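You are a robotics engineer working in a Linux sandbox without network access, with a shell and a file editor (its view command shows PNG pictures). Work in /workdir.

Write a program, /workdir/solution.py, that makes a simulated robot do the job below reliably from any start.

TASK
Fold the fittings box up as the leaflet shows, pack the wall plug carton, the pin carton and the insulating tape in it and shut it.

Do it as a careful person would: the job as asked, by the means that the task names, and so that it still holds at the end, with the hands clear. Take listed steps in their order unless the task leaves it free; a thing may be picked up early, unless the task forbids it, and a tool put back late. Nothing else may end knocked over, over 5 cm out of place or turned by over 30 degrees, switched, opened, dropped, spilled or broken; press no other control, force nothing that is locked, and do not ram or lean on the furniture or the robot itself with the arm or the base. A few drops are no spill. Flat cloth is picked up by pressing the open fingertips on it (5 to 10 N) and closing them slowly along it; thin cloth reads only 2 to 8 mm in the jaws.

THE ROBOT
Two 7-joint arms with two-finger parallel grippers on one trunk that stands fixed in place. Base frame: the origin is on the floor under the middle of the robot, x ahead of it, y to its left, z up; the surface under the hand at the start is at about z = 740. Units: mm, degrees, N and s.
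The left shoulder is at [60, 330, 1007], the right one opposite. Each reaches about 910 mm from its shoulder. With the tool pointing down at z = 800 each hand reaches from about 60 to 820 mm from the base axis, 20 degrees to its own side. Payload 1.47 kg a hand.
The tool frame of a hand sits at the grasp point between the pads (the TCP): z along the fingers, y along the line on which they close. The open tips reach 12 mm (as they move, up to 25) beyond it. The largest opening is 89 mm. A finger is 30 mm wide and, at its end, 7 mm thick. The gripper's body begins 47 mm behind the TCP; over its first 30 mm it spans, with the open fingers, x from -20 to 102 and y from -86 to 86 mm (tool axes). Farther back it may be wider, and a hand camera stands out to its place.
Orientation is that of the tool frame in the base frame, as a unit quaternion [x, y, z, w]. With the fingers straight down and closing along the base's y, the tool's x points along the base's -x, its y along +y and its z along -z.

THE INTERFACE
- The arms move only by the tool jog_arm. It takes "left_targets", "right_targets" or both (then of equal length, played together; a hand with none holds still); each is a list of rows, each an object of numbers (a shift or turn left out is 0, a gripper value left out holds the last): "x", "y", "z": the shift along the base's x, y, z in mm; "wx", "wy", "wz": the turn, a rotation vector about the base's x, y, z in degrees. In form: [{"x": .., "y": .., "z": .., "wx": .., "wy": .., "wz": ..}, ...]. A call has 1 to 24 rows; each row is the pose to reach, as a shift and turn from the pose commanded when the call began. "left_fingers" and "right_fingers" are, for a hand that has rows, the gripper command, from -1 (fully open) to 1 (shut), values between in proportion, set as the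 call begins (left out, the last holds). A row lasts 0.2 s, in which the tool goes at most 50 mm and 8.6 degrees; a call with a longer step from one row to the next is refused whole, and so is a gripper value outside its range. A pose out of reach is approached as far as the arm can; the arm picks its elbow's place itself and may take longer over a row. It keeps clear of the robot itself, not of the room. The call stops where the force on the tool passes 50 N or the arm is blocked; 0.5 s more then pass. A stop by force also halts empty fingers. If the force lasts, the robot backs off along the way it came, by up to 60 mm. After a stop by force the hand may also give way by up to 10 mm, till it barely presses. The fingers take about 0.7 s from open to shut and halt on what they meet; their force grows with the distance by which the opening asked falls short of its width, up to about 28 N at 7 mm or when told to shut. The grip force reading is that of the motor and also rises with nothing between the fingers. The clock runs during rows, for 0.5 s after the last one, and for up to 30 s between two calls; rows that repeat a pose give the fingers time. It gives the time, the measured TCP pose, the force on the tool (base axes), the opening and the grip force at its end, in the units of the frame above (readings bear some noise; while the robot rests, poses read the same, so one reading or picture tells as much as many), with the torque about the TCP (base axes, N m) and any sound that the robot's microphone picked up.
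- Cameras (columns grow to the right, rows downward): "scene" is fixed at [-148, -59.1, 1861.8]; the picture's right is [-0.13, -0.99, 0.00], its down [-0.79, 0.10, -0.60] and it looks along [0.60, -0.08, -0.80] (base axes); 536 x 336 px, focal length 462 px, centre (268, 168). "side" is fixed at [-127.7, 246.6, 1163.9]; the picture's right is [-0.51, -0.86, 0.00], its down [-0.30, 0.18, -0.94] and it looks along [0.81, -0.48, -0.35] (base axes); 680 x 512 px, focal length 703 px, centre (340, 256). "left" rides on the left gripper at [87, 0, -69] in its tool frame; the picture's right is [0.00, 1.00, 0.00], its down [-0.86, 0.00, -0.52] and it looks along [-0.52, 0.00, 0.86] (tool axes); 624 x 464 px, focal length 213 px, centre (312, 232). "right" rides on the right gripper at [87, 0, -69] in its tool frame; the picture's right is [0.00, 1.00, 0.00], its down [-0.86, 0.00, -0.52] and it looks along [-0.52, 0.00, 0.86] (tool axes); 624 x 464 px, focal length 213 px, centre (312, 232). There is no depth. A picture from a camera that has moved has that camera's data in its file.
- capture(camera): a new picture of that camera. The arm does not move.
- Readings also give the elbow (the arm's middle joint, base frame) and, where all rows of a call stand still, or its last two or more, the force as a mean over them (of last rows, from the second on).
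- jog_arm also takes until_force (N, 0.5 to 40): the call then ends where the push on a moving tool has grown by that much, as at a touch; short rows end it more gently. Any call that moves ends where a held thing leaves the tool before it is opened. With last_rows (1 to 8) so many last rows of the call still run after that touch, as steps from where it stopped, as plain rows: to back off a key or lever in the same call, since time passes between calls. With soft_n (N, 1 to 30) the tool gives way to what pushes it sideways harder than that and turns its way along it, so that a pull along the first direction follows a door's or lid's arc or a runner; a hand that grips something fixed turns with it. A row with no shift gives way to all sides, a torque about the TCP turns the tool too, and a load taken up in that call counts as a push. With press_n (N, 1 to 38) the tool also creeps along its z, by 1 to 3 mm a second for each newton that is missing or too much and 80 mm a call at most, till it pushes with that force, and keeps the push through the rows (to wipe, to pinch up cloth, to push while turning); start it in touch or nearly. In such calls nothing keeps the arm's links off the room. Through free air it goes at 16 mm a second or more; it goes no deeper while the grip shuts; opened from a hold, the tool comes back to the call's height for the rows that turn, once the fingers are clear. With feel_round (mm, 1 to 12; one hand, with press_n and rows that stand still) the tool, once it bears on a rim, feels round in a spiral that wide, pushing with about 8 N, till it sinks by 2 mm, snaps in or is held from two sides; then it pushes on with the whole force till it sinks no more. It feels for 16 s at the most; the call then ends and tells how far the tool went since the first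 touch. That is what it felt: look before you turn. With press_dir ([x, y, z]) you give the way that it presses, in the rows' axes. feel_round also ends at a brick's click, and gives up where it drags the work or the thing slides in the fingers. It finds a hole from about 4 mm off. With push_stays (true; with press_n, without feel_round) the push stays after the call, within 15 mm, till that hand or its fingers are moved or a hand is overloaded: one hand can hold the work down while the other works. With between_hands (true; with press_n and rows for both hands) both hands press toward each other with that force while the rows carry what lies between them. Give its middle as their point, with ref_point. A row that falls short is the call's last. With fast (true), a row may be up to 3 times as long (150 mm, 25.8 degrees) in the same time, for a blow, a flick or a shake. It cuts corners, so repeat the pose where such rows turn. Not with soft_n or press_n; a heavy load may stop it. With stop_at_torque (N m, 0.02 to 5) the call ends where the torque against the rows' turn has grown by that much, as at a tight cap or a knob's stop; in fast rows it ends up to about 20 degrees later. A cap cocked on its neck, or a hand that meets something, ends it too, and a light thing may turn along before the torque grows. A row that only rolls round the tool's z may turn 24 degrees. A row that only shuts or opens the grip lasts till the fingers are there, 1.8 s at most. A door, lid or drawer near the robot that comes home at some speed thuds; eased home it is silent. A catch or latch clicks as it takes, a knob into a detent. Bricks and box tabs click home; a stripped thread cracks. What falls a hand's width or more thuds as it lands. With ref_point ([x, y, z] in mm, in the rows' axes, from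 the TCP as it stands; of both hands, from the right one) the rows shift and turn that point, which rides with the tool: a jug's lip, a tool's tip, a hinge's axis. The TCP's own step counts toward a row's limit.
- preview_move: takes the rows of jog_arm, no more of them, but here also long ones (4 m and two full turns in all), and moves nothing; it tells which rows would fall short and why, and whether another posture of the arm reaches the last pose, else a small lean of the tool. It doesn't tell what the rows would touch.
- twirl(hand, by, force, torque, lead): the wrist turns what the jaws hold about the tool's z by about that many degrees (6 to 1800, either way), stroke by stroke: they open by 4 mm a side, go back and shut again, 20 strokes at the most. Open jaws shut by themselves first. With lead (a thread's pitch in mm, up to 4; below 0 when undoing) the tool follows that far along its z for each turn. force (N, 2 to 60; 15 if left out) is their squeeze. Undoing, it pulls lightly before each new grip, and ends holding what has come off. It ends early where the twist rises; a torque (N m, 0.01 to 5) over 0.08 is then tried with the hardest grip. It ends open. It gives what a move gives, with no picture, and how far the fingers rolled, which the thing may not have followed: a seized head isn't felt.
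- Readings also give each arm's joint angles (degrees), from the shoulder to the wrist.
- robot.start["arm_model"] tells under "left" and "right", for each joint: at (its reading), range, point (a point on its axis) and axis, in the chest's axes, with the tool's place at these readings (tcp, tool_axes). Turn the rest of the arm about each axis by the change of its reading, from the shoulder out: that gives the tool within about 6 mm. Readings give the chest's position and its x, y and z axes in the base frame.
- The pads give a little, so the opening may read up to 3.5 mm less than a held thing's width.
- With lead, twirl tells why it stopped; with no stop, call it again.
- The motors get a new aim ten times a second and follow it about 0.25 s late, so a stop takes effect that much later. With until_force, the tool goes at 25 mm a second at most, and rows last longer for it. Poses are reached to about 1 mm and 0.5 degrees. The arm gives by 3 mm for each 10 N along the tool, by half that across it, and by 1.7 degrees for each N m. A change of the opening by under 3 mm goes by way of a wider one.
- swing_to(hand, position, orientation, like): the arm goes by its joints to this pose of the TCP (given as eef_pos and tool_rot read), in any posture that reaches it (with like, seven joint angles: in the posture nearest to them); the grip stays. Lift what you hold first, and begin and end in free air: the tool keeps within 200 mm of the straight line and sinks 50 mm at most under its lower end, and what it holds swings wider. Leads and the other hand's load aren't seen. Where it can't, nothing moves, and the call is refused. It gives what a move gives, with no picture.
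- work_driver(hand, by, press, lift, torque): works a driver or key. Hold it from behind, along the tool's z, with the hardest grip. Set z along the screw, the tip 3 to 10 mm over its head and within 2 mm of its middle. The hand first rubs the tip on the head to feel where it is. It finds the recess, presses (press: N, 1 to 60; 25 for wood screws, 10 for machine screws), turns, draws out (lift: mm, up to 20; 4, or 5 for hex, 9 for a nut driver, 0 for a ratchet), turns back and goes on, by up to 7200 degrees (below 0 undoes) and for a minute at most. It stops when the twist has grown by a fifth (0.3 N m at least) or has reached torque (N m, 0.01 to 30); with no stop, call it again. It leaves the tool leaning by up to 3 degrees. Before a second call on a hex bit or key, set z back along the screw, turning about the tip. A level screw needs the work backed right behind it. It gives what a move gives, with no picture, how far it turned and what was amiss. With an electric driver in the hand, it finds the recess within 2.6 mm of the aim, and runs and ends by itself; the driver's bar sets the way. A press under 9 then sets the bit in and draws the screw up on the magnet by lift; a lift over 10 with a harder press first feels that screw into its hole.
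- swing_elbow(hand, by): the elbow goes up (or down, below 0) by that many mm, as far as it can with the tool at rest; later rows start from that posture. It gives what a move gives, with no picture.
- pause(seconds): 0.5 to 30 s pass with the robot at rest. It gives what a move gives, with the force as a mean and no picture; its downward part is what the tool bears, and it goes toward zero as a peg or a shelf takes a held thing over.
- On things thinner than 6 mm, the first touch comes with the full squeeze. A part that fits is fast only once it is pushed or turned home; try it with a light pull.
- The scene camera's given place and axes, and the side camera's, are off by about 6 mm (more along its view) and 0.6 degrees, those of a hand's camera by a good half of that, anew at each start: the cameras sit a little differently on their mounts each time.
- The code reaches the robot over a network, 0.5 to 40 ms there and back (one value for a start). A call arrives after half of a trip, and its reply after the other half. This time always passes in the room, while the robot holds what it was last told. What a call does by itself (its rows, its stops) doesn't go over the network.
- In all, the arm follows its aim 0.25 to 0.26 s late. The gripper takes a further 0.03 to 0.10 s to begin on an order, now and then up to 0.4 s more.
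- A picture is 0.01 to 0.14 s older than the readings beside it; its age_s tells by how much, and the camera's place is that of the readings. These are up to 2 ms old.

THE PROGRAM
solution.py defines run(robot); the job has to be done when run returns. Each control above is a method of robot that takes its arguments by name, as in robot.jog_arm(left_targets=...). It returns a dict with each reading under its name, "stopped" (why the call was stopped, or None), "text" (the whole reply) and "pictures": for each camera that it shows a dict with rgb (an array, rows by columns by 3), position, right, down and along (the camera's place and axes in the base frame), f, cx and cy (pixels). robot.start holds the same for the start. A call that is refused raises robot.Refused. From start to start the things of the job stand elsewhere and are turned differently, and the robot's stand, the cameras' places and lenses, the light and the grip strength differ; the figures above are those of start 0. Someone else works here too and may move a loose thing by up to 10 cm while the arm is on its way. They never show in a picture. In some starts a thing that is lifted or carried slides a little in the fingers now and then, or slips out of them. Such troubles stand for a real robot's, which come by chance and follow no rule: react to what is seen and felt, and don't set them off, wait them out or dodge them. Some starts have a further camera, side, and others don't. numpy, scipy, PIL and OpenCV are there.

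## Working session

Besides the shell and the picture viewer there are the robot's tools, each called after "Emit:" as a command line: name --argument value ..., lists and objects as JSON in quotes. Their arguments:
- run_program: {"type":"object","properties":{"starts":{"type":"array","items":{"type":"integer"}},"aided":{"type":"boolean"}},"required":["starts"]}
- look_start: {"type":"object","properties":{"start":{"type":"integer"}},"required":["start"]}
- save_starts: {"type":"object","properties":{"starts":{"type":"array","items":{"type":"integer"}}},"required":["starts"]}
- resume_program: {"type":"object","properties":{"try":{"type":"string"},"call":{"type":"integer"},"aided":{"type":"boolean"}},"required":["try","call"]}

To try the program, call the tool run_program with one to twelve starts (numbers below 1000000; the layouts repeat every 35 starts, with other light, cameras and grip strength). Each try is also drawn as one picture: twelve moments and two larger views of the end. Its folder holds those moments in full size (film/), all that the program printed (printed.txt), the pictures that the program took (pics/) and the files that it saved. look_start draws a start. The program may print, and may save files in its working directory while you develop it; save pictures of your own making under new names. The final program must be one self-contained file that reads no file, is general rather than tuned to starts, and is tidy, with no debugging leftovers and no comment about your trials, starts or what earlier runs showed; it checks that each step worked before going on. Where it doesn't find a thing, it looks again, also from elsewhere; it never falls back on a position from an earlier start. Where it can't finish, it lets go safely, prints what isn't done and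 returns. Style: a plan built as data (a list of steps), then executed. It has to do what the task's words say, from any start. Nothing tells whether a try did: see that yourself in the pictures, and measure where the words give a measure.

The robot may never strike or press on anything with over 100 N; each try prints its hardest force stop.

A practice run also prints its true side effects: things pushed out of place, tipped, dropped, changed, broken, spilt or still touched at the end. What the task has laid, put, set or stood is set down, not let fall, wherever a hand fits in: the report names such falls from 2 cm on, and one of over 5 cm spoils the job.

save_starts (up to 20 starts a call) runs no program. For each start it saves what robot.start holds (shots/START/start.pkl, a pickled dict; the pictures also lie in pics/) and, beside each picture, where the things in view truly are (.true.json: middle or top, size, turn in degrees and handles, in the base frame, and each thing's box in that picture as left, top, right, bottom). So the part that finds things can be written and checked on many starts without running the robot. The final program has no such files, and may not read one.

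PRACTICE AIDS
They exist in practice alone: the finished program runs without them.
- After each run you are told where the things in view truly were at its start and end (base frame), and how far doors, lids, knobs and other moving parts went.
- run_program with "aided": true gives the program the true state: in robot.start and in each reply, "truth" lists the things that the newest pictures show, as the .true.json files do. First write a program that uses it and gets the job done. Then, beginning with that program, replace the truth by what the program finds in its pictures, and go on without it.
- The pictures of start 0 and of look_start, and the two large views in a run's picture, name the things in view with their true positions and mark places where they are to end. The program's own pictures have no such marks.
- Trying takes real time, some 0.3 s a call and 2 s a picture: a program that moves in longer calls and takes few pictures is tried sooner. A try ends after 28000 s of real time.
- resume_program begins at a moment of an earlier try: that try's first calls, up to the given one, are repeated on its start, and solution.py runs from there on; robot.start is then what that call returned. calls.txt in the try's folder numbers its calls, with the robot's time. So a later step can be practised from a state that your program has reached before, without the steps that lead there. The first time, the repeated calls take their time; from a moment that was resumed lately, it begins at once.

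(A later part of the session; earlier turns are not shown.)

```bash
cd /workdir/w; sed -n 1,400p p4.py
```

```text
# ---------------------------------------------------------------- hand ways, in the box's axes, for its left side

FRONT_CREASE, BACK_CREASE = vec(0, -48.6, 1), vec(0, 48.3, 1)
LID_CREASE, TUCK_CREASE = vec(0, 52, 53), vec(0, 56, 147.3)
FLOOR_GRIP = tip((40, -33, 1), aim(Y, X))
FRONT_GRIP = tip((45, -75, 1), aim(rot(Z, 15) @ Y, X))
EARS_GRIP = tip((-77.5, 9, 16), lean(-90, 38, -90))
WALL_GRIP = tip((-78.5, 0, 22), lean(0, 0, -90))
LID_GRIP = tip((-25, 56, 125), lean(0, 0, 180))
UPRIGHT = lean(0, 0, -90)
PITCH = 20          # a hand that takes flat card slopes by this much, which keeps its wrist above the robot's base


def poke(u, v, z, tilt, yaw=0, width=0, finger=0):
    """The fingertips at a point, coming from the left with the camera to the front."""
    return tip((u, v, z), rot(Z, yaw) @ lean(180, tilt, -90), width, finger)


def raised(pose, height):
    return Pose((*pose.p[:2], max(height, pose.p[2])), pose.R)


def under_card(grip):
    """A sloping hand whose open fingers lie above and below flat card, without lifting it."""
    return about(grip(0, 0, TIP), X, -PITCH) * grip + Z


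def front_way(start, end):
    """Raises the front wall while the box goes from one place to another (base axes)."""
    return [mix(start, end, t) * about(FRONT_CREASE, X, -PITCH - (90 - PITCH) * t) * FRONT_GRIP for t in np.linspace(0, 1, 9)]


def floor_way(blank):
    """Comes up to the overhanging blank, reaches in over its front wall and lifts its floor (base axes)."""
    reach = under_card(FLOOR_GRIP)
    return [blank * pose for pose in (reach + vec(0, -85, 100), reach + vec(0, -85, 0), reach, about(BACK_CREASE, X, -PITCH) * FLOOR_GRIP)]


def edge_ways(edge):
    """Folds the back wall against the table's edge (base axes): the way there, the last push, the way back."""
    def held(pitch, d, z):
        return edge * Pose((0, d, z), rot(X, -pitch)) * Pose(-BACK_CREASE) * FLOOR_GRIP

    def sunk(pitch, angle, off=0):
        c, s = cos_sin(angle)
        return held(pitch, -43 * c - s - off, c - 43 * s)

    there = [held(PITCH, 55, 2), held(28, 30, 1), held(45, -10, 1), held(60, -40, 1)] + [sunk(60, a) for a in (20, 40, 60, 76)]
    back = [sunk(45, 82, 7), sunk(30, 82, 12), held(25, -27, 13), held(PITCH, 68, 13), held(PITCH, 68, 1)]
    return there, [sunk(60, a) for a in (82, 86, 90, 94, 98)], back


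def ear_ways(back):
    """Pushes an ear round, far past square: the way there and the way out."""
    sign = -1 if back else 1

    def behind(angle, off=0):
        c, s = cos_sin(angle)
        radius = np.interp(angle, (20, 60, 120, 145), (30, 21, 21, 30))
        tilt, yaw, crease = (55, np.interp(angle, (0, 70, 140), (-15, 0, 10)), vec(-78.4, 52.5, 16)) if back else (45, 0, vec(-78.4, -48.5, 13))
        touch = crease + radius * vec(-c, sign * s, 0) + (1 + off) * vec(-s, -sign * c, 0)
        return poke(*touch + rot(Z, yaw) @ vec(-4, sign * np.clip(angle - 90, -15, 15), 0), tilt, yaw)

    there = [behind(0, 10) + vec(-45, 0, 15), behind(0, 10)] + [behind(a) for a in (20, 40, 60, 75, 90, 105, 120, 135, 150, 172 if back else 165)]
    return there, [behind(a, 3) for a in (145, 120, 105, 90)] + [behind(90) + vec(-70, 0, 15)]


def ears_pitched(angle):
    """Pitching the pinched ears toward each other draws the back wall upright."""
    return about(vec(-78, -7, 26), X, -angle) * EARS_GRIP + vec(0, 0, -4)


def under_flap(u, z, tilt, width=0):
    return poke(u, 0, z, tilt, 0, width, -1)


def outside_wall(u, z, tilt, width):
    return poke(u, 0, z, tilt, 0, width, 1)


def behind_wing(angle, off=0):
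    c, s = cos_sin(angle)
    touch = vec(-72.5, 55, 108) + np.interp(angle, (120, 160), (28, 33)) * vec(-c, -s, 0) + (1 + off) * vec(-s, c, 0)
    R = rot(Z, np.interp(angle, (0, 60, 150), (-15, 0, 15))) @ lean(180, 60, 0)
    return tip(touch + vec(-5 * s, -7 * np.clip((angle - 90) / 20, -1, 1), 0), R)


def tuck_bent(angle):
    return about(TUCK_CREASE, X, angle) * tip((-12, 56, 165), lean(0, 40, 0))


def over_lid(radius, angle, pitch, finger):
    """One of two parted fingertips on an arc about the lid's crease."""
    c, s = cos_sin(angle)
    return tip(LID_CREASE + radius * vec(0, -s, c), lean(-90, pitch, 0), 36, finger)


SIDE_VIEW = poke(-190, 20, 110, 50)
NUDGE = [poke(*point, 58, -20) for point in ((-150, 90, 30), (-74, 90, 24), (-66, 70, 26), (-66, 63, 26), (-66, 63, 26), (-66, 66, 26),
                                             (-66, 70, 26), (-66, 74, 26), (-74, 90, 24), (-160, 90, 30))]
EARS_WAY = [SIDE_VIEW] + [pose for back in (True, False) for way in ear_ways(back) for pose in way]
PINCH_WAY = [EARS_GRIP + 80 * Z, EARS_GRIP, ears_pitched(38)]
ROLL_WAY = [under_flap(-215, 110, 52), under_flap(-215, 12, 52), under_flap(-128, 66, 45), outside_wall(-84, 33, 45, 40), outside_wall(-83, 14, 0, 40)]
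WING_IN = [behind_wing(0, 18) + vec(-70, 0, 30), behind_wing(0, 18)] + [behind_wing(a) for a in (10, 30, 50, 70, 90, 110, 130, 150, 164)]
WING_OUT = [behind_wing(a, 4) for a in (150, 125, 100, 85)] + [behind_wing(85) + vec(-70, -10, 40), behind_wing(85) + vec(-110, -10, 130)]
BACKSTOP = [poke(0, 66, 36, 64, -24) + shift for shift in (vec(-190, 10, 90), vec(-130, 30, 20), vec(0, 12, 0), 0)]
TUCK_WAY = [tuck_bent(a) for a in (0, 15, 30, 50, 70, 88, 105)]
SWING_LID = [over_lid(85, a, np.interp(a, (25, 80), (0, 25)), 1) for a in (12, 18, 25, 33, 40, 48, 55, 63, 70, 78, 86)]
PUSH_LID = [over_lid(*row, -1) for row in ((57, 73, 18), (59, 78, 10), (61, 83, 2), (62, 87, -4), (62, 91, -8))]


def for_side(way, side):
    return [sided(pose, side) for pose in way]


FOLDING = [(hand, for_side(way, hand)) for way in (ROLL_WAY, EARS_WAY[::3]) for hand in HANDS] + [
    ('left', PINCH_WAY), ('left', NUDGE[:4]), ('right', front_way(Pose(), Pose())[-1:])]
CLOSING = [('left', BACKSTOP), ('right', [sided(LID_GRIP, 'right')] + TUCK_WAY[::3]), ('left', [LID_GRIP + 90 * Z, LID_GRIP])] + [
    (hand, for_side(WING_IN[::3], hand)) for hand in HANDS] + [('right', SWING_LID[::5] + PUSH_LID[-1:])] + [
    (hand, [Pose((0, 0, z), UPRIGHT) for z in (150, 30)]) for hand in HANDS]


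def hand_balls(pose, width=0):
    balls = np.vstack([Arm.fingers(width), Arm.HAND[:-1]])
    return np.c_[pose(balls[:, :3]), balls[:, 3]]


def card_balls(way, folds):
    """Points all over the card, all along its way."""
    points = np.vstack([part for rim, _ in Box(Pose(), folds).rims() for part in (rim[::2], (rim[::4] + rim.mean(0)) / 2)])
    return np.vstack([np.c_[pose(points), np.zeros(len(points))] for pose in along(way, 25, 5)])


def lowest(balls, table):
    return balls[balls[:, 2] - balls[:, 3] < table + 32]


LOW_WAYS = [for_side(way, hand) for way in (ROLL_WAY[:3], EARS_WAY) for hand in HANDS] + [NUDGE, PINCH_WAY]
HANDS_SWEEP = lowest(np.vstack([hand_balls(pose) for way in LOW_WAYS for pose in along(way)]), 0)


# ---------------------------------------------------------------- the job

class Job:
    """What is known of the box, the table and the things, and the steps that work on them."""

    def __init__(self, robot):
        self.rig = Rig(robot)
        self.eyes = Eyes(self.rig)
        self.rig.solids['trunk'] = (Pose(), vec(-150, -430, 0), vec(160, 430, 745))
        self.box = self.table = self.edge = self.folding = self.closing = None
        self.things = {}        # name: pose of each thing that lies on the table
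        self.views = []         # the latest pictures of the box

    # ---- looking

    def on_box(self, way, side='left'):
        return self.box.pose * sided(way, side) if isinstance(way, Pose) else [self.on_box(pose, side) for pose in way]

    def nearer(self, point):
        return min(HANDS, key=lambda hand: np.linalg.norm(point - self.rig.arm[hand].shoulder))

    def lookout(self, hand, point, bearing=0, distance=280, tilt=0):
        """A pose from which a hand's camera sees a point; far points are seen with a lean."""
        x, y = (point - self.rig.arm[hand].shoulder)[:2]
        outward = math.degrees(math.atan2(y, x))
        R = lean(outward + 180, max(tilt, np.interp(math.hypot(x, y), (450, 900), (0, 45))), outward + bearing)
        return Pose(point - distance * R[:, 2], R)

    def look_from(self, hand, pose):
        self.rig.enter(hand, [pose])
        self.rig.grip(hand, 0)
        return self.eyes.view(hand)

    def rest(self, *hands):
        for hand in hands:
            home = Pose((390, -410 * SIDE[hand], TOP + 290), lean(0, 0, 0))
            if gap(self.rig.aimed[hand], home)[0] > 20:
                self.rig.enter(hand, [home])

    def see(self, hands=HANDS, **spread):
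        """Finds the box anew. Creases that are named may be that far from what is expected; returns all angles."""
        spread = {name.replace('_', ' '): value for name, value in spread.items()}
        spread.setdefault('others', 4)
        for _ in range(2):
            self.rig.wait(0.5)
            self.views = [self.eyes.view(hand) for hand in hands]
            fits = [self.eyes.fit(self.views, self.box, spread)]
            if fits[0][1] < 0.6:
                fits.append(self.eyes.fit(self.views, self.eyes.search(self.views, self.box, 120, (-25, 0, 25)), spread))
            box, found = max(fits, key=lambda fit: fit[1])
            if found > 0.3:
                self.settle(box.pose)
                return box.folds
        raise Failed('the box is not to be seen')

    def settle(self, pose):
        """Notes where the box stands, for the arms to keep clear of it."""
        self.box.pose = pose
        if self.box.folds['back']:
            self.rig.card['tray'] = (pose, vec(-80, -50, 0), vec(80, 50, 54))
            self.rig.card['lid'] = (pose, vec(-100, 48, 0), vec(100, 66, 54 if self.box.folds['lid'] > 45 else 193))

    def on_table(self, point, margin=0):
        t, d = self.table.inv()(point)[:2]
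        return t > margin and margin < d < self.rig.solids['wall'][1][1] - margin and t < 780

    def in_box(self, point):
        return box_distance(self.box.pose.inv()(point)[:2], vec(-70, -42), vec(70, 42)) == 0

    def find(self, name):
        """Looks for a thing where it was last seen, then over the box and all along the table."""
        spots = [self.things[name].p] if name in self.things else []
        for spot in spots + [self.box.pose.p] + [self.table(t, d, 0) for t, d in ((100, 280), (550, 230), (100, 80), (330, 250), (750, 200))]:
            hand = self.nearer(spot)
            self.rest(OTHER[hand])
            pose = self.eyes.thing([self.look_from(hand, self.lookout(hand, spot, distance=300))], THINGS[name], TOP, self.on_table)
            if pose:
                self.things[name] = pose
                return
        raise Failed(f'the {name} is not to be found')

    def note_room(self, views):
        self.table = self.eyes.table(views, self.box.pose)
        leaflet = self.eyes.stand(views, self.table)
        left, front = vec(0, 400) if leaflet is None else leaflet - 10
        self.rig.solids.update(table=(self.table, vec(0, 0, -TOP), vec(1500, 800, -20)),
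                               leaflet=(self.table * Pose((left, front, 0), rot(X, -27)), vec(0, 0, 0), vec(1100, 100, 300)),
                               others=(self.table, vec(695, 220, 0), vec(1500, 600, 110)),
                               wall=(self.table, vec(-1500, front + 195, -TOP), vec(2500, front + 300, 2000)))

    def survey(self):
        """Finds the blank, the table and the things, and from several views how the cameras sit."""
        views = [self.eyes.view(hand, self.rig.robot.start['pictures'][hand]) for hand in HANDS]
        self.box = self.eyes.blank(views)
        if self.box:
            self.note_room(views)
        self.rest('left')
        for attempt in range(3):
            for hand in ('right', 'left'):
                spot = self.box.pose(0, 40, 0) if self.box else vec(550, -250 * SIDE[hand], TOP)
                views += [self.look_from(hand, self.lookout(hand, spot, *how)) for how in ((-65, 310), (65, 240))]
                self.rest(hand)
            self.box = self.eyes.blank(views[-2:]) or self.eyes.blank(views[-4:])
            if self.box:
                self.box, found = self.eyes.fit(views[-4:] if attempt else views, self.box, {'others': 0.3}, calibrate=True)
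                if min(self.eyes.fit([view], self.box, {'others': 0.3}, fixed=True)[1] for view in views[-4:]) > 0.5:
                    break
        else:
            raise Failed('the blank is not to be found')
        self.box = Box(self.box.pose)
        self.note_room(views)
        for name, thing in THINGS.items():
            pose = self.eyes.thing(views, thing, TOP, self.on_table)
            if pose:
                self.things[name] = pose
            else:
                self.find(name)
        self.rest(*HANDS)

    # ---- choosing places

    def easiest(self, options, ways, count=200):
        """Of the best few (penalty, choice) options, the choice with which the arms get through their ways best."""
        best, winner = math.inf, None
        for cost, choice in sorted(options, key=lambda option: option[0])[:count]:
            for hand, way in ways(choice):
                if cost >= best:
                    break
                cost += self.rig.ease(hand, way)
            if cost < best:
                best, winner = cost, choice
        return best, winner

    def choose_places(self):
        """Where to fold the back wall, where the side walls, and where to pack and shut the box."""
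        front = self.table.inv()(self.rig.solids['leaflet'][0].p)[1]
        places = []
        for x, y, yaw in itertools.product(range(390, 661, 30), range(-240, 331, 30), range(-130, -19, 10)):
            place = flat(x, y, yaw, TOP)
            t, d = self.table.inv()(place([(u, v, 0) for u in (-80, 80) for v in (-50, 55)]))[:, :2].T
            if t.min() > 20 and t.max() < 480 and d.min() > -5 and d.max() < front - 130:
                places.append(place)

        def away_from(wanted):
            return [(far / 8 + angle / 3, place) for place in places for far, angle in [gap(place, wanted)]]

        def hindrance(place):
            rooms = [room_between(HANDS_SWEEP[::3], THINGS[name].solid(place.inv() * spot)) for name, spot in self.things.items()]
            return 15 * np.sum(np.array(rooms) < 14) + max(0, self.table.inv()(place(-250, 145, 0))[1] - front + 90) / 4

        self.folding = self.easiest([(cost + hindrance(place), place) for cost, place in away_from(flat(490, -70, -78, TOP))], lambda place: (
            (hand, [place * pose for pose in way]) for hand, way in FOLDING))[1]
        self.closing = self.easiest(away_from(self.folding), lambda place: (
            (hand, [place * pose for pose in way]) for hand, way in CLOSING))[1]
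        edges = [self.table * flat(t, 0, 0) for t in range(220, 461, 20)]
        self.edge = self.easiest([(gap(edge, self.box.pose)[0] / 8, edge) for edge in edges], lambda edge: [
            ('right', self.edge_way(edge * flat(0, 18, 0), edge))])[1]

    def edge_way(self, blank, edge):
        """All that the right hand does from coming up to the blank until it holds the front wall upright."""
        there, _, back = edge_ways(edge)
        return floor_way(blank) + there[1::2] + back[1:] + front_way(edge * flat(0, 20, 0), self.folding)[::2]

    # ---- moving things

    def room_for(self, balls, name):
        """The least gap between some balls and what stands on the table, one thing aside."""
        solids = [solid for key, solid in self.rig.solids.items() if key != 'table'] + list(self.rig.card.values())
        solids += [THINGS[key].solid(place) for key, place in self.things.items() if key != name]
        return min(room_between(balls, solid) for solid in solids)

    def grasps(self, name, place, upright):
        """Ways to take a thing, best first: penalty, hand, the hand's pose on the thing, and the width gripped."""
        thing, found = THINGS[name], []
        bearings = range(0, 360, 30) if thing.round else (0, 180) if upright else (0, 90, 180, 270)
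        leans = [(0, 0)] if upright else [(tilt, skew) for tilt in (0, 25, 42, 55) for skew in (0, -15, 15, -30, 30)]
        for hand, bearing, (tilt, skew) in itertools.product(HANDS, bearings, leans):
            width = thing.size[1] if bearing % 180 == 0 else thing.size[0]
            grasp = flat(0, 0, bearing + skew) * tip((-tilt / 7, 0, 6 + 10 * cos_sin(tilt)[1]), lean(180, tilt, 0), width)
            stretch = np.linalg.norm((place * grasp)(0, 0, -247) - self.rig.arm[hand].shoulder)
            if stretch < 640:
                squeeze = max(0, 6 - self.room_for(hand_balls(place * grasp, min(width + 24, WIDE)), name))
                found.append((tilt / 4 + 1.5 * abs(skew) + (width - thing.size[1]) / 3 + max(0, stretch - 600) / 2 + 12 * squeeze, hand, grasp, width))
        return sorted(found, key=lambda option: option[0])

    def hover(self, pose):
        return pose * Pose((0, 0, -60)) + 50 * Z

    def carry(self, name, hand, grasp, width, route, play):
        """Takes a thing along a route of its own poses and sets it down at the last. Says whether it got there."""
        rig, thing = self.rig, THINGS[name]
        take = self.things[name] * grasp
        way = [place * grasp for place in route()]
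        rig.enter(hand, [self.hover(take) + 110 * Z, self.hover(take), take] + way)
        rig.go(hand, self.hover(take), min(width + 24, WIDE))
        rig.wait(0.5)
        seen = self.eyes.thing([self.eyes.view(hand)], thing, TOP, self.on_table)
        if seen:
            turn = 0 if thing.round else wrapped(2 * (seen.yaw - self.things[name].yaw)) / 2
            seen = flat(*seen.p[:2], self.things[name].yaw + turn, TOP)
        if not seen or gap(seen, self.things[name])[0] > 25 or abs(turn) > 25:
            rig.go(hand, self.hover(take) + 110 * Z)
            if seen:
                self.things[name] = seen
            else:
                self.find(name)
            return False
        self.things[name], take = seen, seen * grasp
        rig.go(hand, take + 35 * Z)
        landed = rig.move({hand: take}, step=8, until_force=8)
        if not landed:
            rig.grip(hand, 0)
        if not landed and rig.width(hand) > width - 6:
            way = [place * grasp for place in route()]
            rig.go(hand, [raised(take, way[0].p[2])] + way[:-1], step=30)
        if landed or rig.width(hand) < width - 6:
            rig.let_go(hand, rig.width(hand))
            rig.go(hand, raised(rig.aimed[hand], TOP + 240))
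            self.find(name)
            return False
        rig.move({hand: way[-1] + -8 * Z}, step=8, until_force=3)
        rig.let_go(hand, min(rig.width(hand) + play, WIDE))
        rig.go(hand, way[-1] + 70 * Z, step=25)
        self.things[name] = way[-1] * grasp.inv()
        return True

    def parkings(self, name, hand, grasp, width, busy, dislike):
        """Some (penalty, route) options for setting a thing down where it is clear of some balls."""
        thing, start, shoulder, options = THINGS[name], self.things[name], self.rig.arm[hand].shoulder, []
        spots = self.table(grid(np.arange(45, 641, 15), np.arange(45, 561, 15), [0]).reshape(-1, 3))
        reach = np.linalg.norm((spots - shoulder)[:, :2], axis=1)
        costs = np.linalg.norm(spots - start.p, axis=1) / 25 + np.clip(np.abs(reach - 480) - 130, 0, 60) / 4
        near = cKDTree(busy[:, :2]).query(spots[:, :2])[0] < thing.size[1] / 2 + 12
        for i, turn in itertools.product([i for i in np.argsort(costs) if not near[i] and reach[i] < 900], (0, -30, 30, -60, 60, -90, 90)):
            swung = math.degrees(np.angle(complex(*(spots[i] - shoulder)[:2]) / complex(*(start.p - shoulder)[:2])))
            end = flat(*spots[i, :2], start.yaw + swung + turn, TOP)
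            if np.linalg.norm((end * grasp)(0, 0, -247) - shoulder) > 635:
                continue
            room = self.room_for(np.vstack([hand_balls(end * grasp, width + 24), np.c_[end(thing.corners), 0 * thing.corners[:, 0] + 5]]), name)
            if room > 8 and room_between(busy, thing.solid(end)) > 13:
                route = [mix(start, end, t) + 35 * Z for t in (0.2, 0.4, 0.6, 0.8, 1)] + [end]
                if self.room_for(np.vstack([hand_balls(place * grasp, width) for place in route]), name) > 8:
                    options.append((costs[i] + abs(turn) / 15 + max(0, 30 - room) / 2 + dislike(end), route))
            if len(options) >= 80:
                break
        return options

    def park(self, name, busy, dislike):
        """Moves a thing to a free spot clear of some balls. `dislike` gives a penalty for each place."""
        start = self.things[name]
        takes = sorted(((cost + self.rig.ease(hand, [self.hover(start * grasp), start * grasp]) / 2, hand, grasp, width)
                        for cost, hand, grasp, width in self.grasps(name, start, False)[:14]), key=lambda take: take[0])
        options = []
        for cost, hand, grasp, width in takes[:4]:
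            extra, route = self.easiest(self.parkings(name, hand, grasp, width, busy, dislike), lambda route: [
                (hand, [self.hover(start * grasp), start * grasp, route[-1] * grasp])], 8)
            options.append((cost + extra, hand, grasp, width, route))
```

```bash
cd /workdir/w; sed -n 400,800p p4.py
```

```text
            options.append((cost + extra, hand, grasp, width, route))
        cost, hand, grasp, width, route = min(options, key=lambda option: option[0], default=(math.inf,) * 5)
        if cost > 400:
            raise Failed(f'there is no room to put the {name} aside')
        self.rest(OTHER[hand])
        if self.carry(name, hand, grasp, width, lambda: route, 20):
            self.rig.go(hand, self.hover(route[-1] * grasp) + 110 * Z)

    def awkward(self, name, place, upright):
        return min([grasp[0] for grasp in self.grasps(name, place, upright)], default=100)

    def make_room(self, for_folding):
        """Puts aside what lies on the blank or in its way to the edge; later, what is in the way of the folding."""
        goal = self.edge * flat(0, 18, 0)
        busy = card_balls([self.box.pose, goal], {})
        later = np.vstack([lowest(card_balls([goal, self.folding, self.closing], {'back': 70}), TOP),
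                           np.c_[self.folding(HANDS_SWEEP[:, :3]), HANDS_SWEEP[:, 3]]])
        if for_folding:
            busy = np.vstack([busy, later])
        for _ in range(9):
            names = [name for name, place in self.things.items() if room_between(busy, THINGS[name].solid(place)) < 10]
            if not names:
                return
            name = min(names, key=lambda name: self.awkward(name, self.things[name], False))

            def dislike(place):
                from_tray = box_distance(self.closing.inv()(place.p), vec(-100, -50, 0), vec(100, 66, 0))
                return min(self.awkward(name, place, True), 20) + max(0, 100 - from_tray) + 25 * (room_between(later, THINGS[name].solid(place)) < 12)

            self.park(name, busy, dislike)
        raise Failed('things stay in the way')

    # ---- folding the tray

    def slide_to_edge(self):
        """Presses on the blank and slides it till its front hangs over the table's edge."""
        rig, goal, gain = self.rig, self.edge * flat(0, 18, 0), 1.0
        hand = self.nearer(self.box.pose.p)
        self.rest(OTHER[hand])
        grips = [tip((0, 35, 0), lean(0, 0, bearing), 50) for bearing in (-90, 0, 90, 180)]
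        press = min(grips, key=lambda grip: rig.ease(hand, [self.on_box(grip) + 230 * Z, self.on_box(grip), goal * grip]))
        rig.enter(hand, [self.on_box(press) + 230 * Z, self.on_box(press), goal * press])
        rig.grip(hand, 50)
        self.see([hand], others=0.5)
        for _ in range(8):
            start, off = self.box.pose, goal.inv() * self.box.pose
            if abs(off.p[0]) < 20 and abs(off.p[1]) < 5 and abs(off.yaw) < 5:
                return
            end = mix(start, goal, gain)
            rig.go(hand, start * press + 14 * Z)
            rig.go(hand, [start * press + -5 * Z] * 2, step=7)
            rig.go(hand, end * press + -5 * Z, step=10, turn=3)
            rig.go(hand, [end * press + 30 * Z, goal * press + 230 * Z])
            self.see([hand], others=0.5)
            if gap(start, end)[0] > 20:
                gain = float(np.clip(0.92 * gap(start, end)[0] / (gap(start, self.box.pose)[0] + 1), 1, 1.6))
        raise Failed('the blank does not slide')

    def holds_card(self, hand, thickness=2):
        return abs(self.rig.width(hand) - thickness) < 0.55 * thickness

    def pinch(self, hand, thickness=2):
        self.rig.grip(hand, 0)
        if not self.holds_card(hand, thickness):
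            raise Failed(f'the {hand} hand missed the card')

    def grip_floor(self):
        """The right hand pinches the floor and the front wall together, while the left one watches."""
        rig = self.rig
        for _ in range(3):
            self.rest('right')
            rig.enter('left', [self.lookout('left', self.box.pose(-80, 40, 0), distance=350, tilt=30)])
            rig.grip('left', 0)
            rig.enter('right', self.edge_way(self.box.pose, self.edge))
            rig.grip('right', 44)
            self.see(['left'], others=0.5)
            off = self.edge.inv() * self.box.pose
            if abs(off.p[0]) < 35 and abs(off.p[1] - 18) < 8 and abs(off.yaw) < 8:
                way = floor_way(self.box.pose)
                rig.go('right', way[1])
                rig.go('right', way[2:], step=15)
                self.pinch('right')
                return
            self.slide_to_edge()
        raise Failed('the blank does not stay at the edge')

    def fold_back_wall(self):
        """Bends the back wall far past upright against the table's edge, so that it stays up."""
        rig = self.rig
        there, push, back = edge_ways(self.edge)
        for again in (True, False):
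            try:
                rig.go('right', there, step=25)
                for pose in push:
                    rig.go('right', pose, step=8)
                    if np.linalg.norm(rig.force('right')) > 10:
                        break
                rig.wait(5)
            finally:
                rig.move({'right': push[0]}, step=10)
                rig.go('right', back, step=15)
            self.box = Box(self.edge * flat(0, 20, 0), {'back': 76})
            rig.grip('right', 44)
            rig.go('right', self.on_box([under_card(FLOOR_GRIP), under_card(FRONT_GRIP)]), step=15)
            if self.see(['left'], back=15)['back'] > 64:
                return
            if again:
                rig.go('right', floor_way(self.box.pose)[2:], step=15)
                self.pinch('right')
        raise Failed('the back wall does not stay up')

    def raise_front_wall(self):
        """The right hand takes the front wall alone, turns it upright and keeps hold of it."""
        way = front_way(self.box.pose, self.folding)
        self.rig.go('right', way[0], step=15)
        self.pinch('right')
        self.rig.enter('left', self.ears_way(self.folding, 'left', 130))
        self.rig.go('right', way[1:])
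        self.box.folds.update(front=88, back=71)
        self.settle(self.folding)
        if not self.holds_card('right'):
            raise Failed('the front wall slipped out')

    @staticmethod
    def ears_way(place, hand, height=0):
        way = [SIDE_VIEW + vec(-height / 2, 0, height)] + EARS_WAY[::3] + (NUDGE[:4] if hand == 'left' else [])
        return [place * pose for pose in for_side(way, hand)]

    def fold_ears(self, hand):
        """Folds both ears of a side in. On the left the back wall is then nudged forward."""
        rig, ears = self.rig, {f'{hand} back ear': ear_ways(True), f'{hand} front ear': ear_ways(False)}
        if hand == 'right':
            rig.enter(hand, self.ears_way(self.box.pose, hand, 40))
        rig.go(hand, self.on_box(SIDE_VIEW, hand), 0)
        self.see(back=8)
        for _ in range(3):
            for name, (there, out) in ears.items():
                rig.go(hand, self.on_box(there, hand), step=20)
                rig.wait(4)
                rig.go(hand, self.on_box(out, hand), step=20)
                self.box.folds[name] = 94
            if hand == 'left':
                rig.go(hand, self.on_box(NUDGE), step=25)
                self.box.folds['back'] = 77
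            rig.go(hand, self.on_box(SIDE_VIEW, hand))
            self.see(back=8)
            ears = {name: way for name, way in ears.items() if not self.eyes.folded(self.views[HANDS.index(hand):][:1], self.box, name)}
            if not ears:
                return
        raise Failed(f'the {hand} ears do not stay in')

    def hold_ears(self):
        """The left hand pinches the tips of both left ears, which holds the front and the back wall upright."""
        rig = self.rig
        rig.enter('left', self.on_box(PINCH_WAY), [self.on_box(way, 'right') for way in (EARS_WAY[::3], ROLL_WAY)])
        rig.go('left', self.on_box(EARS_GRIP + 50 * Z), 24)
        rig.go('left', self.on_box(EARS_GRIP), step=20)
        self.pinch('left')
        rig.go('left', self.on_box([ears_pitched(angle) for angle in (0, 10, 20, 30, 38)]), turn=4)
        rig.let_go('right', 25)
        rig.go('right', rig.aimed['right'] + 110 * Z)
        rig.go('left', rig.aimed['left'] + 3 * Z)
        rig.go('right', rig.aimed['right'] + self.box.pose.R @ vec(80, -60, 40))
        self.box.folds.update({'back': 88, 'left back ear': 90, 'left front ear': 90})
        if not self.holds_card('left'):
            raise Failed('the ears slipped out')

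    def roll_wall(self, hand):
        """Lifts a side flap, rolls it over the ears and presses the ridge till its tabs click home."""
        rig, holder = self.rig, OTHER[hand]

        def go(*way, width=None, **options):
            rig.go(hand, self.on_box(way, hand), width, **options)

        ahead = [self.closing * sided(WALL_GRIP, hand)] if hand == 'right' else []
        rig.enter(hand, self.on_box(ROLL_WAY, hand) + ahead)
        rig.grip(hand, 0)
        self.see()
        held, clicks = rig.aimed[holder], rig.clicks
        tilt = about(vec(-81 * SIDE[hand], 0, 0), Y, -9 * SIDE[hand])
        rig.both({holder: self.box.pose * tilt * self.box.pose.inv() * held, hand: self.on_box(under_flap(-215, 12, 52), hand)}, turn=4)
        go(under_flap(-176, 12, 52), step=20)
        rig.both({holder: held, hand: self.on_box(under_flap(-168, 28, 52), hand)}, turn=4)
        go(under_flap(-150, 50, 50), under_flap(-128, 66, 45), step=15)
        go(under_flap(-122, 66, 45, 40), width=40)
        go(under_flap(-90, 66, 45, 40), step=15)
        go(outside_wall(-84.5, 33, 45, 40), step=15)
        go(outside_wall(-83, 28, 30, 40), outside_wall(-83, 22, 15, 40), outside_wall(-83, 14, 0, 40), step=10, turn=5)
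        for across in (-78, -80, -76):
            go(outside_wall(-82.5, 12, 0, 20), width=20)
            rig.grip(hand, 20)
            go(outside_wall(-82, 12, 0, 7), width=0)
            rig.grip(hand, 0)
            rig.grip(hand, 20)
            go(outside_wall(-88, 70, 0, 20))
            go(outside_wall(across, 62, 0, 0), width=0)
            go(outside_wall(across, 46, 0, 0), step=5)
            go(outside_wall(across, 66, 0, 0))
            if rig.clicks > clicks:
                self.box.folds.update({f'{hand} {name}': 90 for name in ('outer', 'ridge', 'inner')})
                return
            go(outside_wall(-88, 66, 0, 40), width=40)
            go(outside_wall(-88, 14, 0, 40), step=15)
        raise Failed(f'the {hand} wall does not lock')

    def grip_wall(self):
        self.rig.go('right', self.on_box(WALL_GRIP + 45 * Z, 'right'), 24)
        self.rig.go('right', self.on_box(WALL_GRIP, 'right'), step=20)
        self.pinch('right', 6.5)

    def hold_wall(self):
        """The right hand takes the box over by its finished wall."""
        self.grip_wall()
        self.rig.let_go('left', 24)
        self.rig.go('left', [self.rig.aimed['left'] + self.box.pose.R @ shift for shift in (vec(0, 0, 110), vec(-80, -30, 140))])
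        self.box.folds.update(front=86, back=86)

    def leave(self, hand):
        """Takes a hand up and off to its own side of the box."""
        local = self.box.pose.inv() * self.rig.aimed[hand]
        height = max(local.p[2], 110)
        self.rig.go(hand, self.on_box([raised(local, height), Pose((230 * SIDE[hand], min(local.p[1], -10), max(height, 190)), local.R)]))

    def set_tray(self):
        """Slides the tray, held by its right wall, to where it is packed and shut, and lets go of it."""
        self.leave('left')
        self.rig.go('right', self.closing * self.box.pose.inv() * self.rig.aimed['right'], step=20)
        self.settle(self.closing)
        self.rig.let_go('right', 18)
        self.leave('right')
        self.see()

    # ---- packing and shutting

    def route_into_box(self, name, grasp, side, turn):
        """A thing's poses on its way to one side of the open lid, round by about so much, and down into its place."""
        box, start, slot = self.box.pose, self.things[name], THINGS[name].slot
        end = Pose(box(slot), box.R @ UPRIGHT @ grasp.R.T)
        turn += wrapped(end.yaw - start.yaw - turn)
        u, v = box.inv()(start.p)[:2]
        u = side * max(side * u, 255)
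        route = [Pose(box(*corner, 72), start.R) for corner in (box.inv()(start.p)[:2], (u, v))]
        route += [Pose(box(255 * side, -10, 72), rot(Z, turn * t) @ start.R) for t in (0, 0.33, 0.66, 1)]
        return route + [end + (72 - slot[2]) * Z, end + 20 * Z, end]

    def packings(self, name):
        """Some (penalty, choice) options for taking a thing from above and bringing it into the tray."""
        start = self.things[name]
        for (cost, hand, grasp, width), side in itertools.product(self.grasps(name, start, True), (-1, 1)):
            least = wrapped((self.box.pose * Pose(R=UPRIGHT)).yaw - (start * grasp).yaw)
            for turn in (turn for turn in (least - 360, least, least + 360) if abs(turn) < 260):
                way = [place * grasp for place in [start] + self.route_into_box(name, grasp, side, turn)]
                room = self.room_for(np.vstack([hand_balls(pose, width) for pose in along(way[1:-3], 40, 20)]), name)
                yield cost + abs(turn) / 20 + 6 * max(0, 10 - room) + 10 * (side != SIDE[hand]), (hand, way, grasp, width, side, turn)

    def pack(self, name):
        """Sets a thing down in the tray, after fetching it nearer if an upright hand cannot take it."""
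        rig, thing = self.rig, THINGS[name]
        for attempt in range(8):
            start = self.things[name]
            if self.in_box(start.p):
                del self.things[name]
                return
            self.rest(OTHER[self.nearer(start.p)])
            cost, choice = self.easiest(self.packings(name), lambda choice: [choice[:2]], 12)
            if cost > 100 + 30 * attempt:
                self.park(name, vec(*start.p, 0)[None], lambda place: 3 * self.awkward(name, place, True))
                continue
            hand, _, grasp, width, side, turn = choice
            self.rest(OTHER[hand])
            if self.carry(name, hand, grasp, width, lambda: self.route_into_box(name, grasp, side, turn), 8):
                rig.go(hand, self.on_box(Pose((0, -15, 190), UPRIGHT)), 60)
                self.see([hand])
                seen = self.eyes.thing(self.views, thing, TOP + thing.slot[2], self.in_box)
                self.leave(hand)
                if not seen:
                    self.find(name)
        raise Failed(f'the {name} could not be packed')

    def fold_wing(self, hand):
        """One hand pinches the upright lid while the other pushes a wing round, far past square."""
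        rig, holder, name = self.rig, OTHER[hand], f'{hand} wing'
        rig.enter(holder, self.on_box([LID_GRIP + 110 * Z, LID_GRIP], holder) + (self.on_box(TUCK_WAY[::3]) if holder == 'right' else []))
        rig.grip(holder, 60)
        rig.enter(hand, self.on_box(WING_OUT[-1:] + WING_IN[::2], hand))
        rig.grip(hand, 0)
        self.see()
        rig.go(holder, self.on_box(LID_GRIP + 90 * Z, holder))
        rig.go(holder, self.on_box(LID_GRIP, holder), step=25)
        self.pinch(holder)
        for _ in range(3):
            rig.go(hand, self.on_box(WING_IN, hand), step=20)
            rig.wait(4)
            rig.go(hand, self.on_box(WING_OUT, hand), step=20)
            self.box.folds[name] = 96
            self.see()
            if self.eyes.folded(self.views, self.box, name):
                break
        else:
            raise Failed(f'the {name} does not stay in')
        if holder == 'left':
            rig.let_go(holder, 30)
            rig.go(holder, [rig.aimed[holder] + self.box.pose.R @ shift for shift in (vec(0, 0, 100), vec(-200, -30, 100))])
            rig.go(hand, rig.aimed[hand] + 40 * Z)

    def fold_tuck(self):
        """The left fingers go behind the box as a stop; the right ones bend the tuck over."""
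        rig = self.rig
        rig.enter('left', self.on_box(BACKSTOP))
        rig.go('left', self.on_box(BACKSTOP[:-1]), 0)
        rig.go('left', self.on_box(BACKSTOP[-1]), step=10)
        rig.let_go('right', 16)
        rig.go('right', self.on_box(TUCK_WAY[0]))
        self.pinch('right')
        rig.go('right', self.on_box(TUCK_WAY[1:]))
        rig.wait(4)
        rig.go('right', self.on_box([tuck_bent(85), tuck_bent(62)]))
        rig.let_go('right', 20)
        off = rig.aimed['right'] * Pose((0, 0, -55))
        rig.go('right', [off, off + self.box.pose.R @ vec(0, -25, 60)])
        self.box.folds['tuck'] = 61

    def shut_lid(self):
        """One fingertip draws the lid down with the tuck curled in; the other pushes it home."""
        rig, above = self.rig, SWING_LID[0] + 90 * Z
        rig.enter('right', self.on_box([above] + SWING_LID[::5] + PUSH_LID[-1:]))
        rig.grip('right', 36)
        for _ in range(3):
            rig.go('right', self.on_box(SWING_LID[0] + 50 * Z))
            rig.go('right', self.on_box(SWING_LID), step=10)
            rig.go('right', self.on_box(PUSH_LID), step=10, turn=4)
            rig.wait(4)
            rig.go('right', rig.aimed['right'] + 80 * Z, step=15)
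            rig.go('right', self.on_box(above))
            self.box.folds.update(lid=93, tuck=85)
            self.see(['right'])
            if self.eyes.folded(self.views, self.box, 'lid'):
                return
        raise Failed('the lid does not stay shut')

    def clear_hands(self):
        self.rig.go('left', self.on_box(BACKSTOP[-2::-1]), step=25)
        self.rest(*HANDS)

    def give_up(self):
        """Sets down what the hands hold, opens them a little and draws them back."""
        rig = self.rig
        for hand in HANDS:
            rig.aimed[hand] = rig.at(hand)
            holding = rig.last[hand + '_gripper_force'] > 5
            if holding and rig.width(hand) > 25:
                rig.move({hand: Pose((*rig.aimed[hand].p[:2], TOP + 25), rig.aimed[hand].R)}, step=8, until_force=3)
            if holding:
                rig.let_go(hand, min(rig.width(hand) + 16, WIDE))
            if rig.aimed[hand].p[2] < TOP + 230:
                back = rig.aimed[hand] * Pose((0, 0, -90))
                rig.move({hand: [back, raised(back, TOP + 250)]}, step=20)


PLAN = [
    ('find the box and the things', Job.survey),
    ('choose where to work', Job.choose_places),
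    ("clear the blank's way", Job.make_room, False),
    ('slide the blank to the edge', Job.slide_to_edge),
    ('make room for folding', Job.make_room, True),
    ('grip the blank', Job.grip_floor),
    ('fold the back wall up', Job.fold_back_wall),
    ('fold the front wall up', Job.raise_front_wall),
    ('fold the left ears in', Job.fold_ears, 'left'),
    ('hold the walls by the left ears', Job.hold_ears),
    ('fold the right ears in', Job.fold_ears, 'right'),
    ('roll the right wall', Job.roll_wall, 'right'),
    ('hold the right wall', Job.hold_wall),
    ('roll the left wall', Job.roll_wall, 'left'),
    ('set the tray down', Job.set_tray),
    ('pack the wall plug carton', Job.pack, 'wall plug carton'),
    ('pack the pin carton', Job.pack, 'pin carton'),
    ('pack the insulating tape', Job.pack, 'insulating tape'),
    ('fold the right wing in', Job.fold_wing, 'right'),
    ('fold the left wing in', Job.fold_wing, 'left'),
    ('fold the tuck', Job.fold_tuck),
    ('shut the lid', Job.shut_lid),
    ('take the hands away', Job.clear_hands),
]


def run(robot):
    job = Job(robot)
    for done, (title, step, *arguments) in enumerate(PLAN):
        try:
            step(job, *arguments)
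        except (Failed, robot.Refused) as trouble:
            print(f'Could not {title}: {trouble}.')
            print('Not done:', '; '.join(entry[0] for entry in PLAN[done:]))
            job.give_up()
            return
    print('The box is folded, packed and shut.')
```

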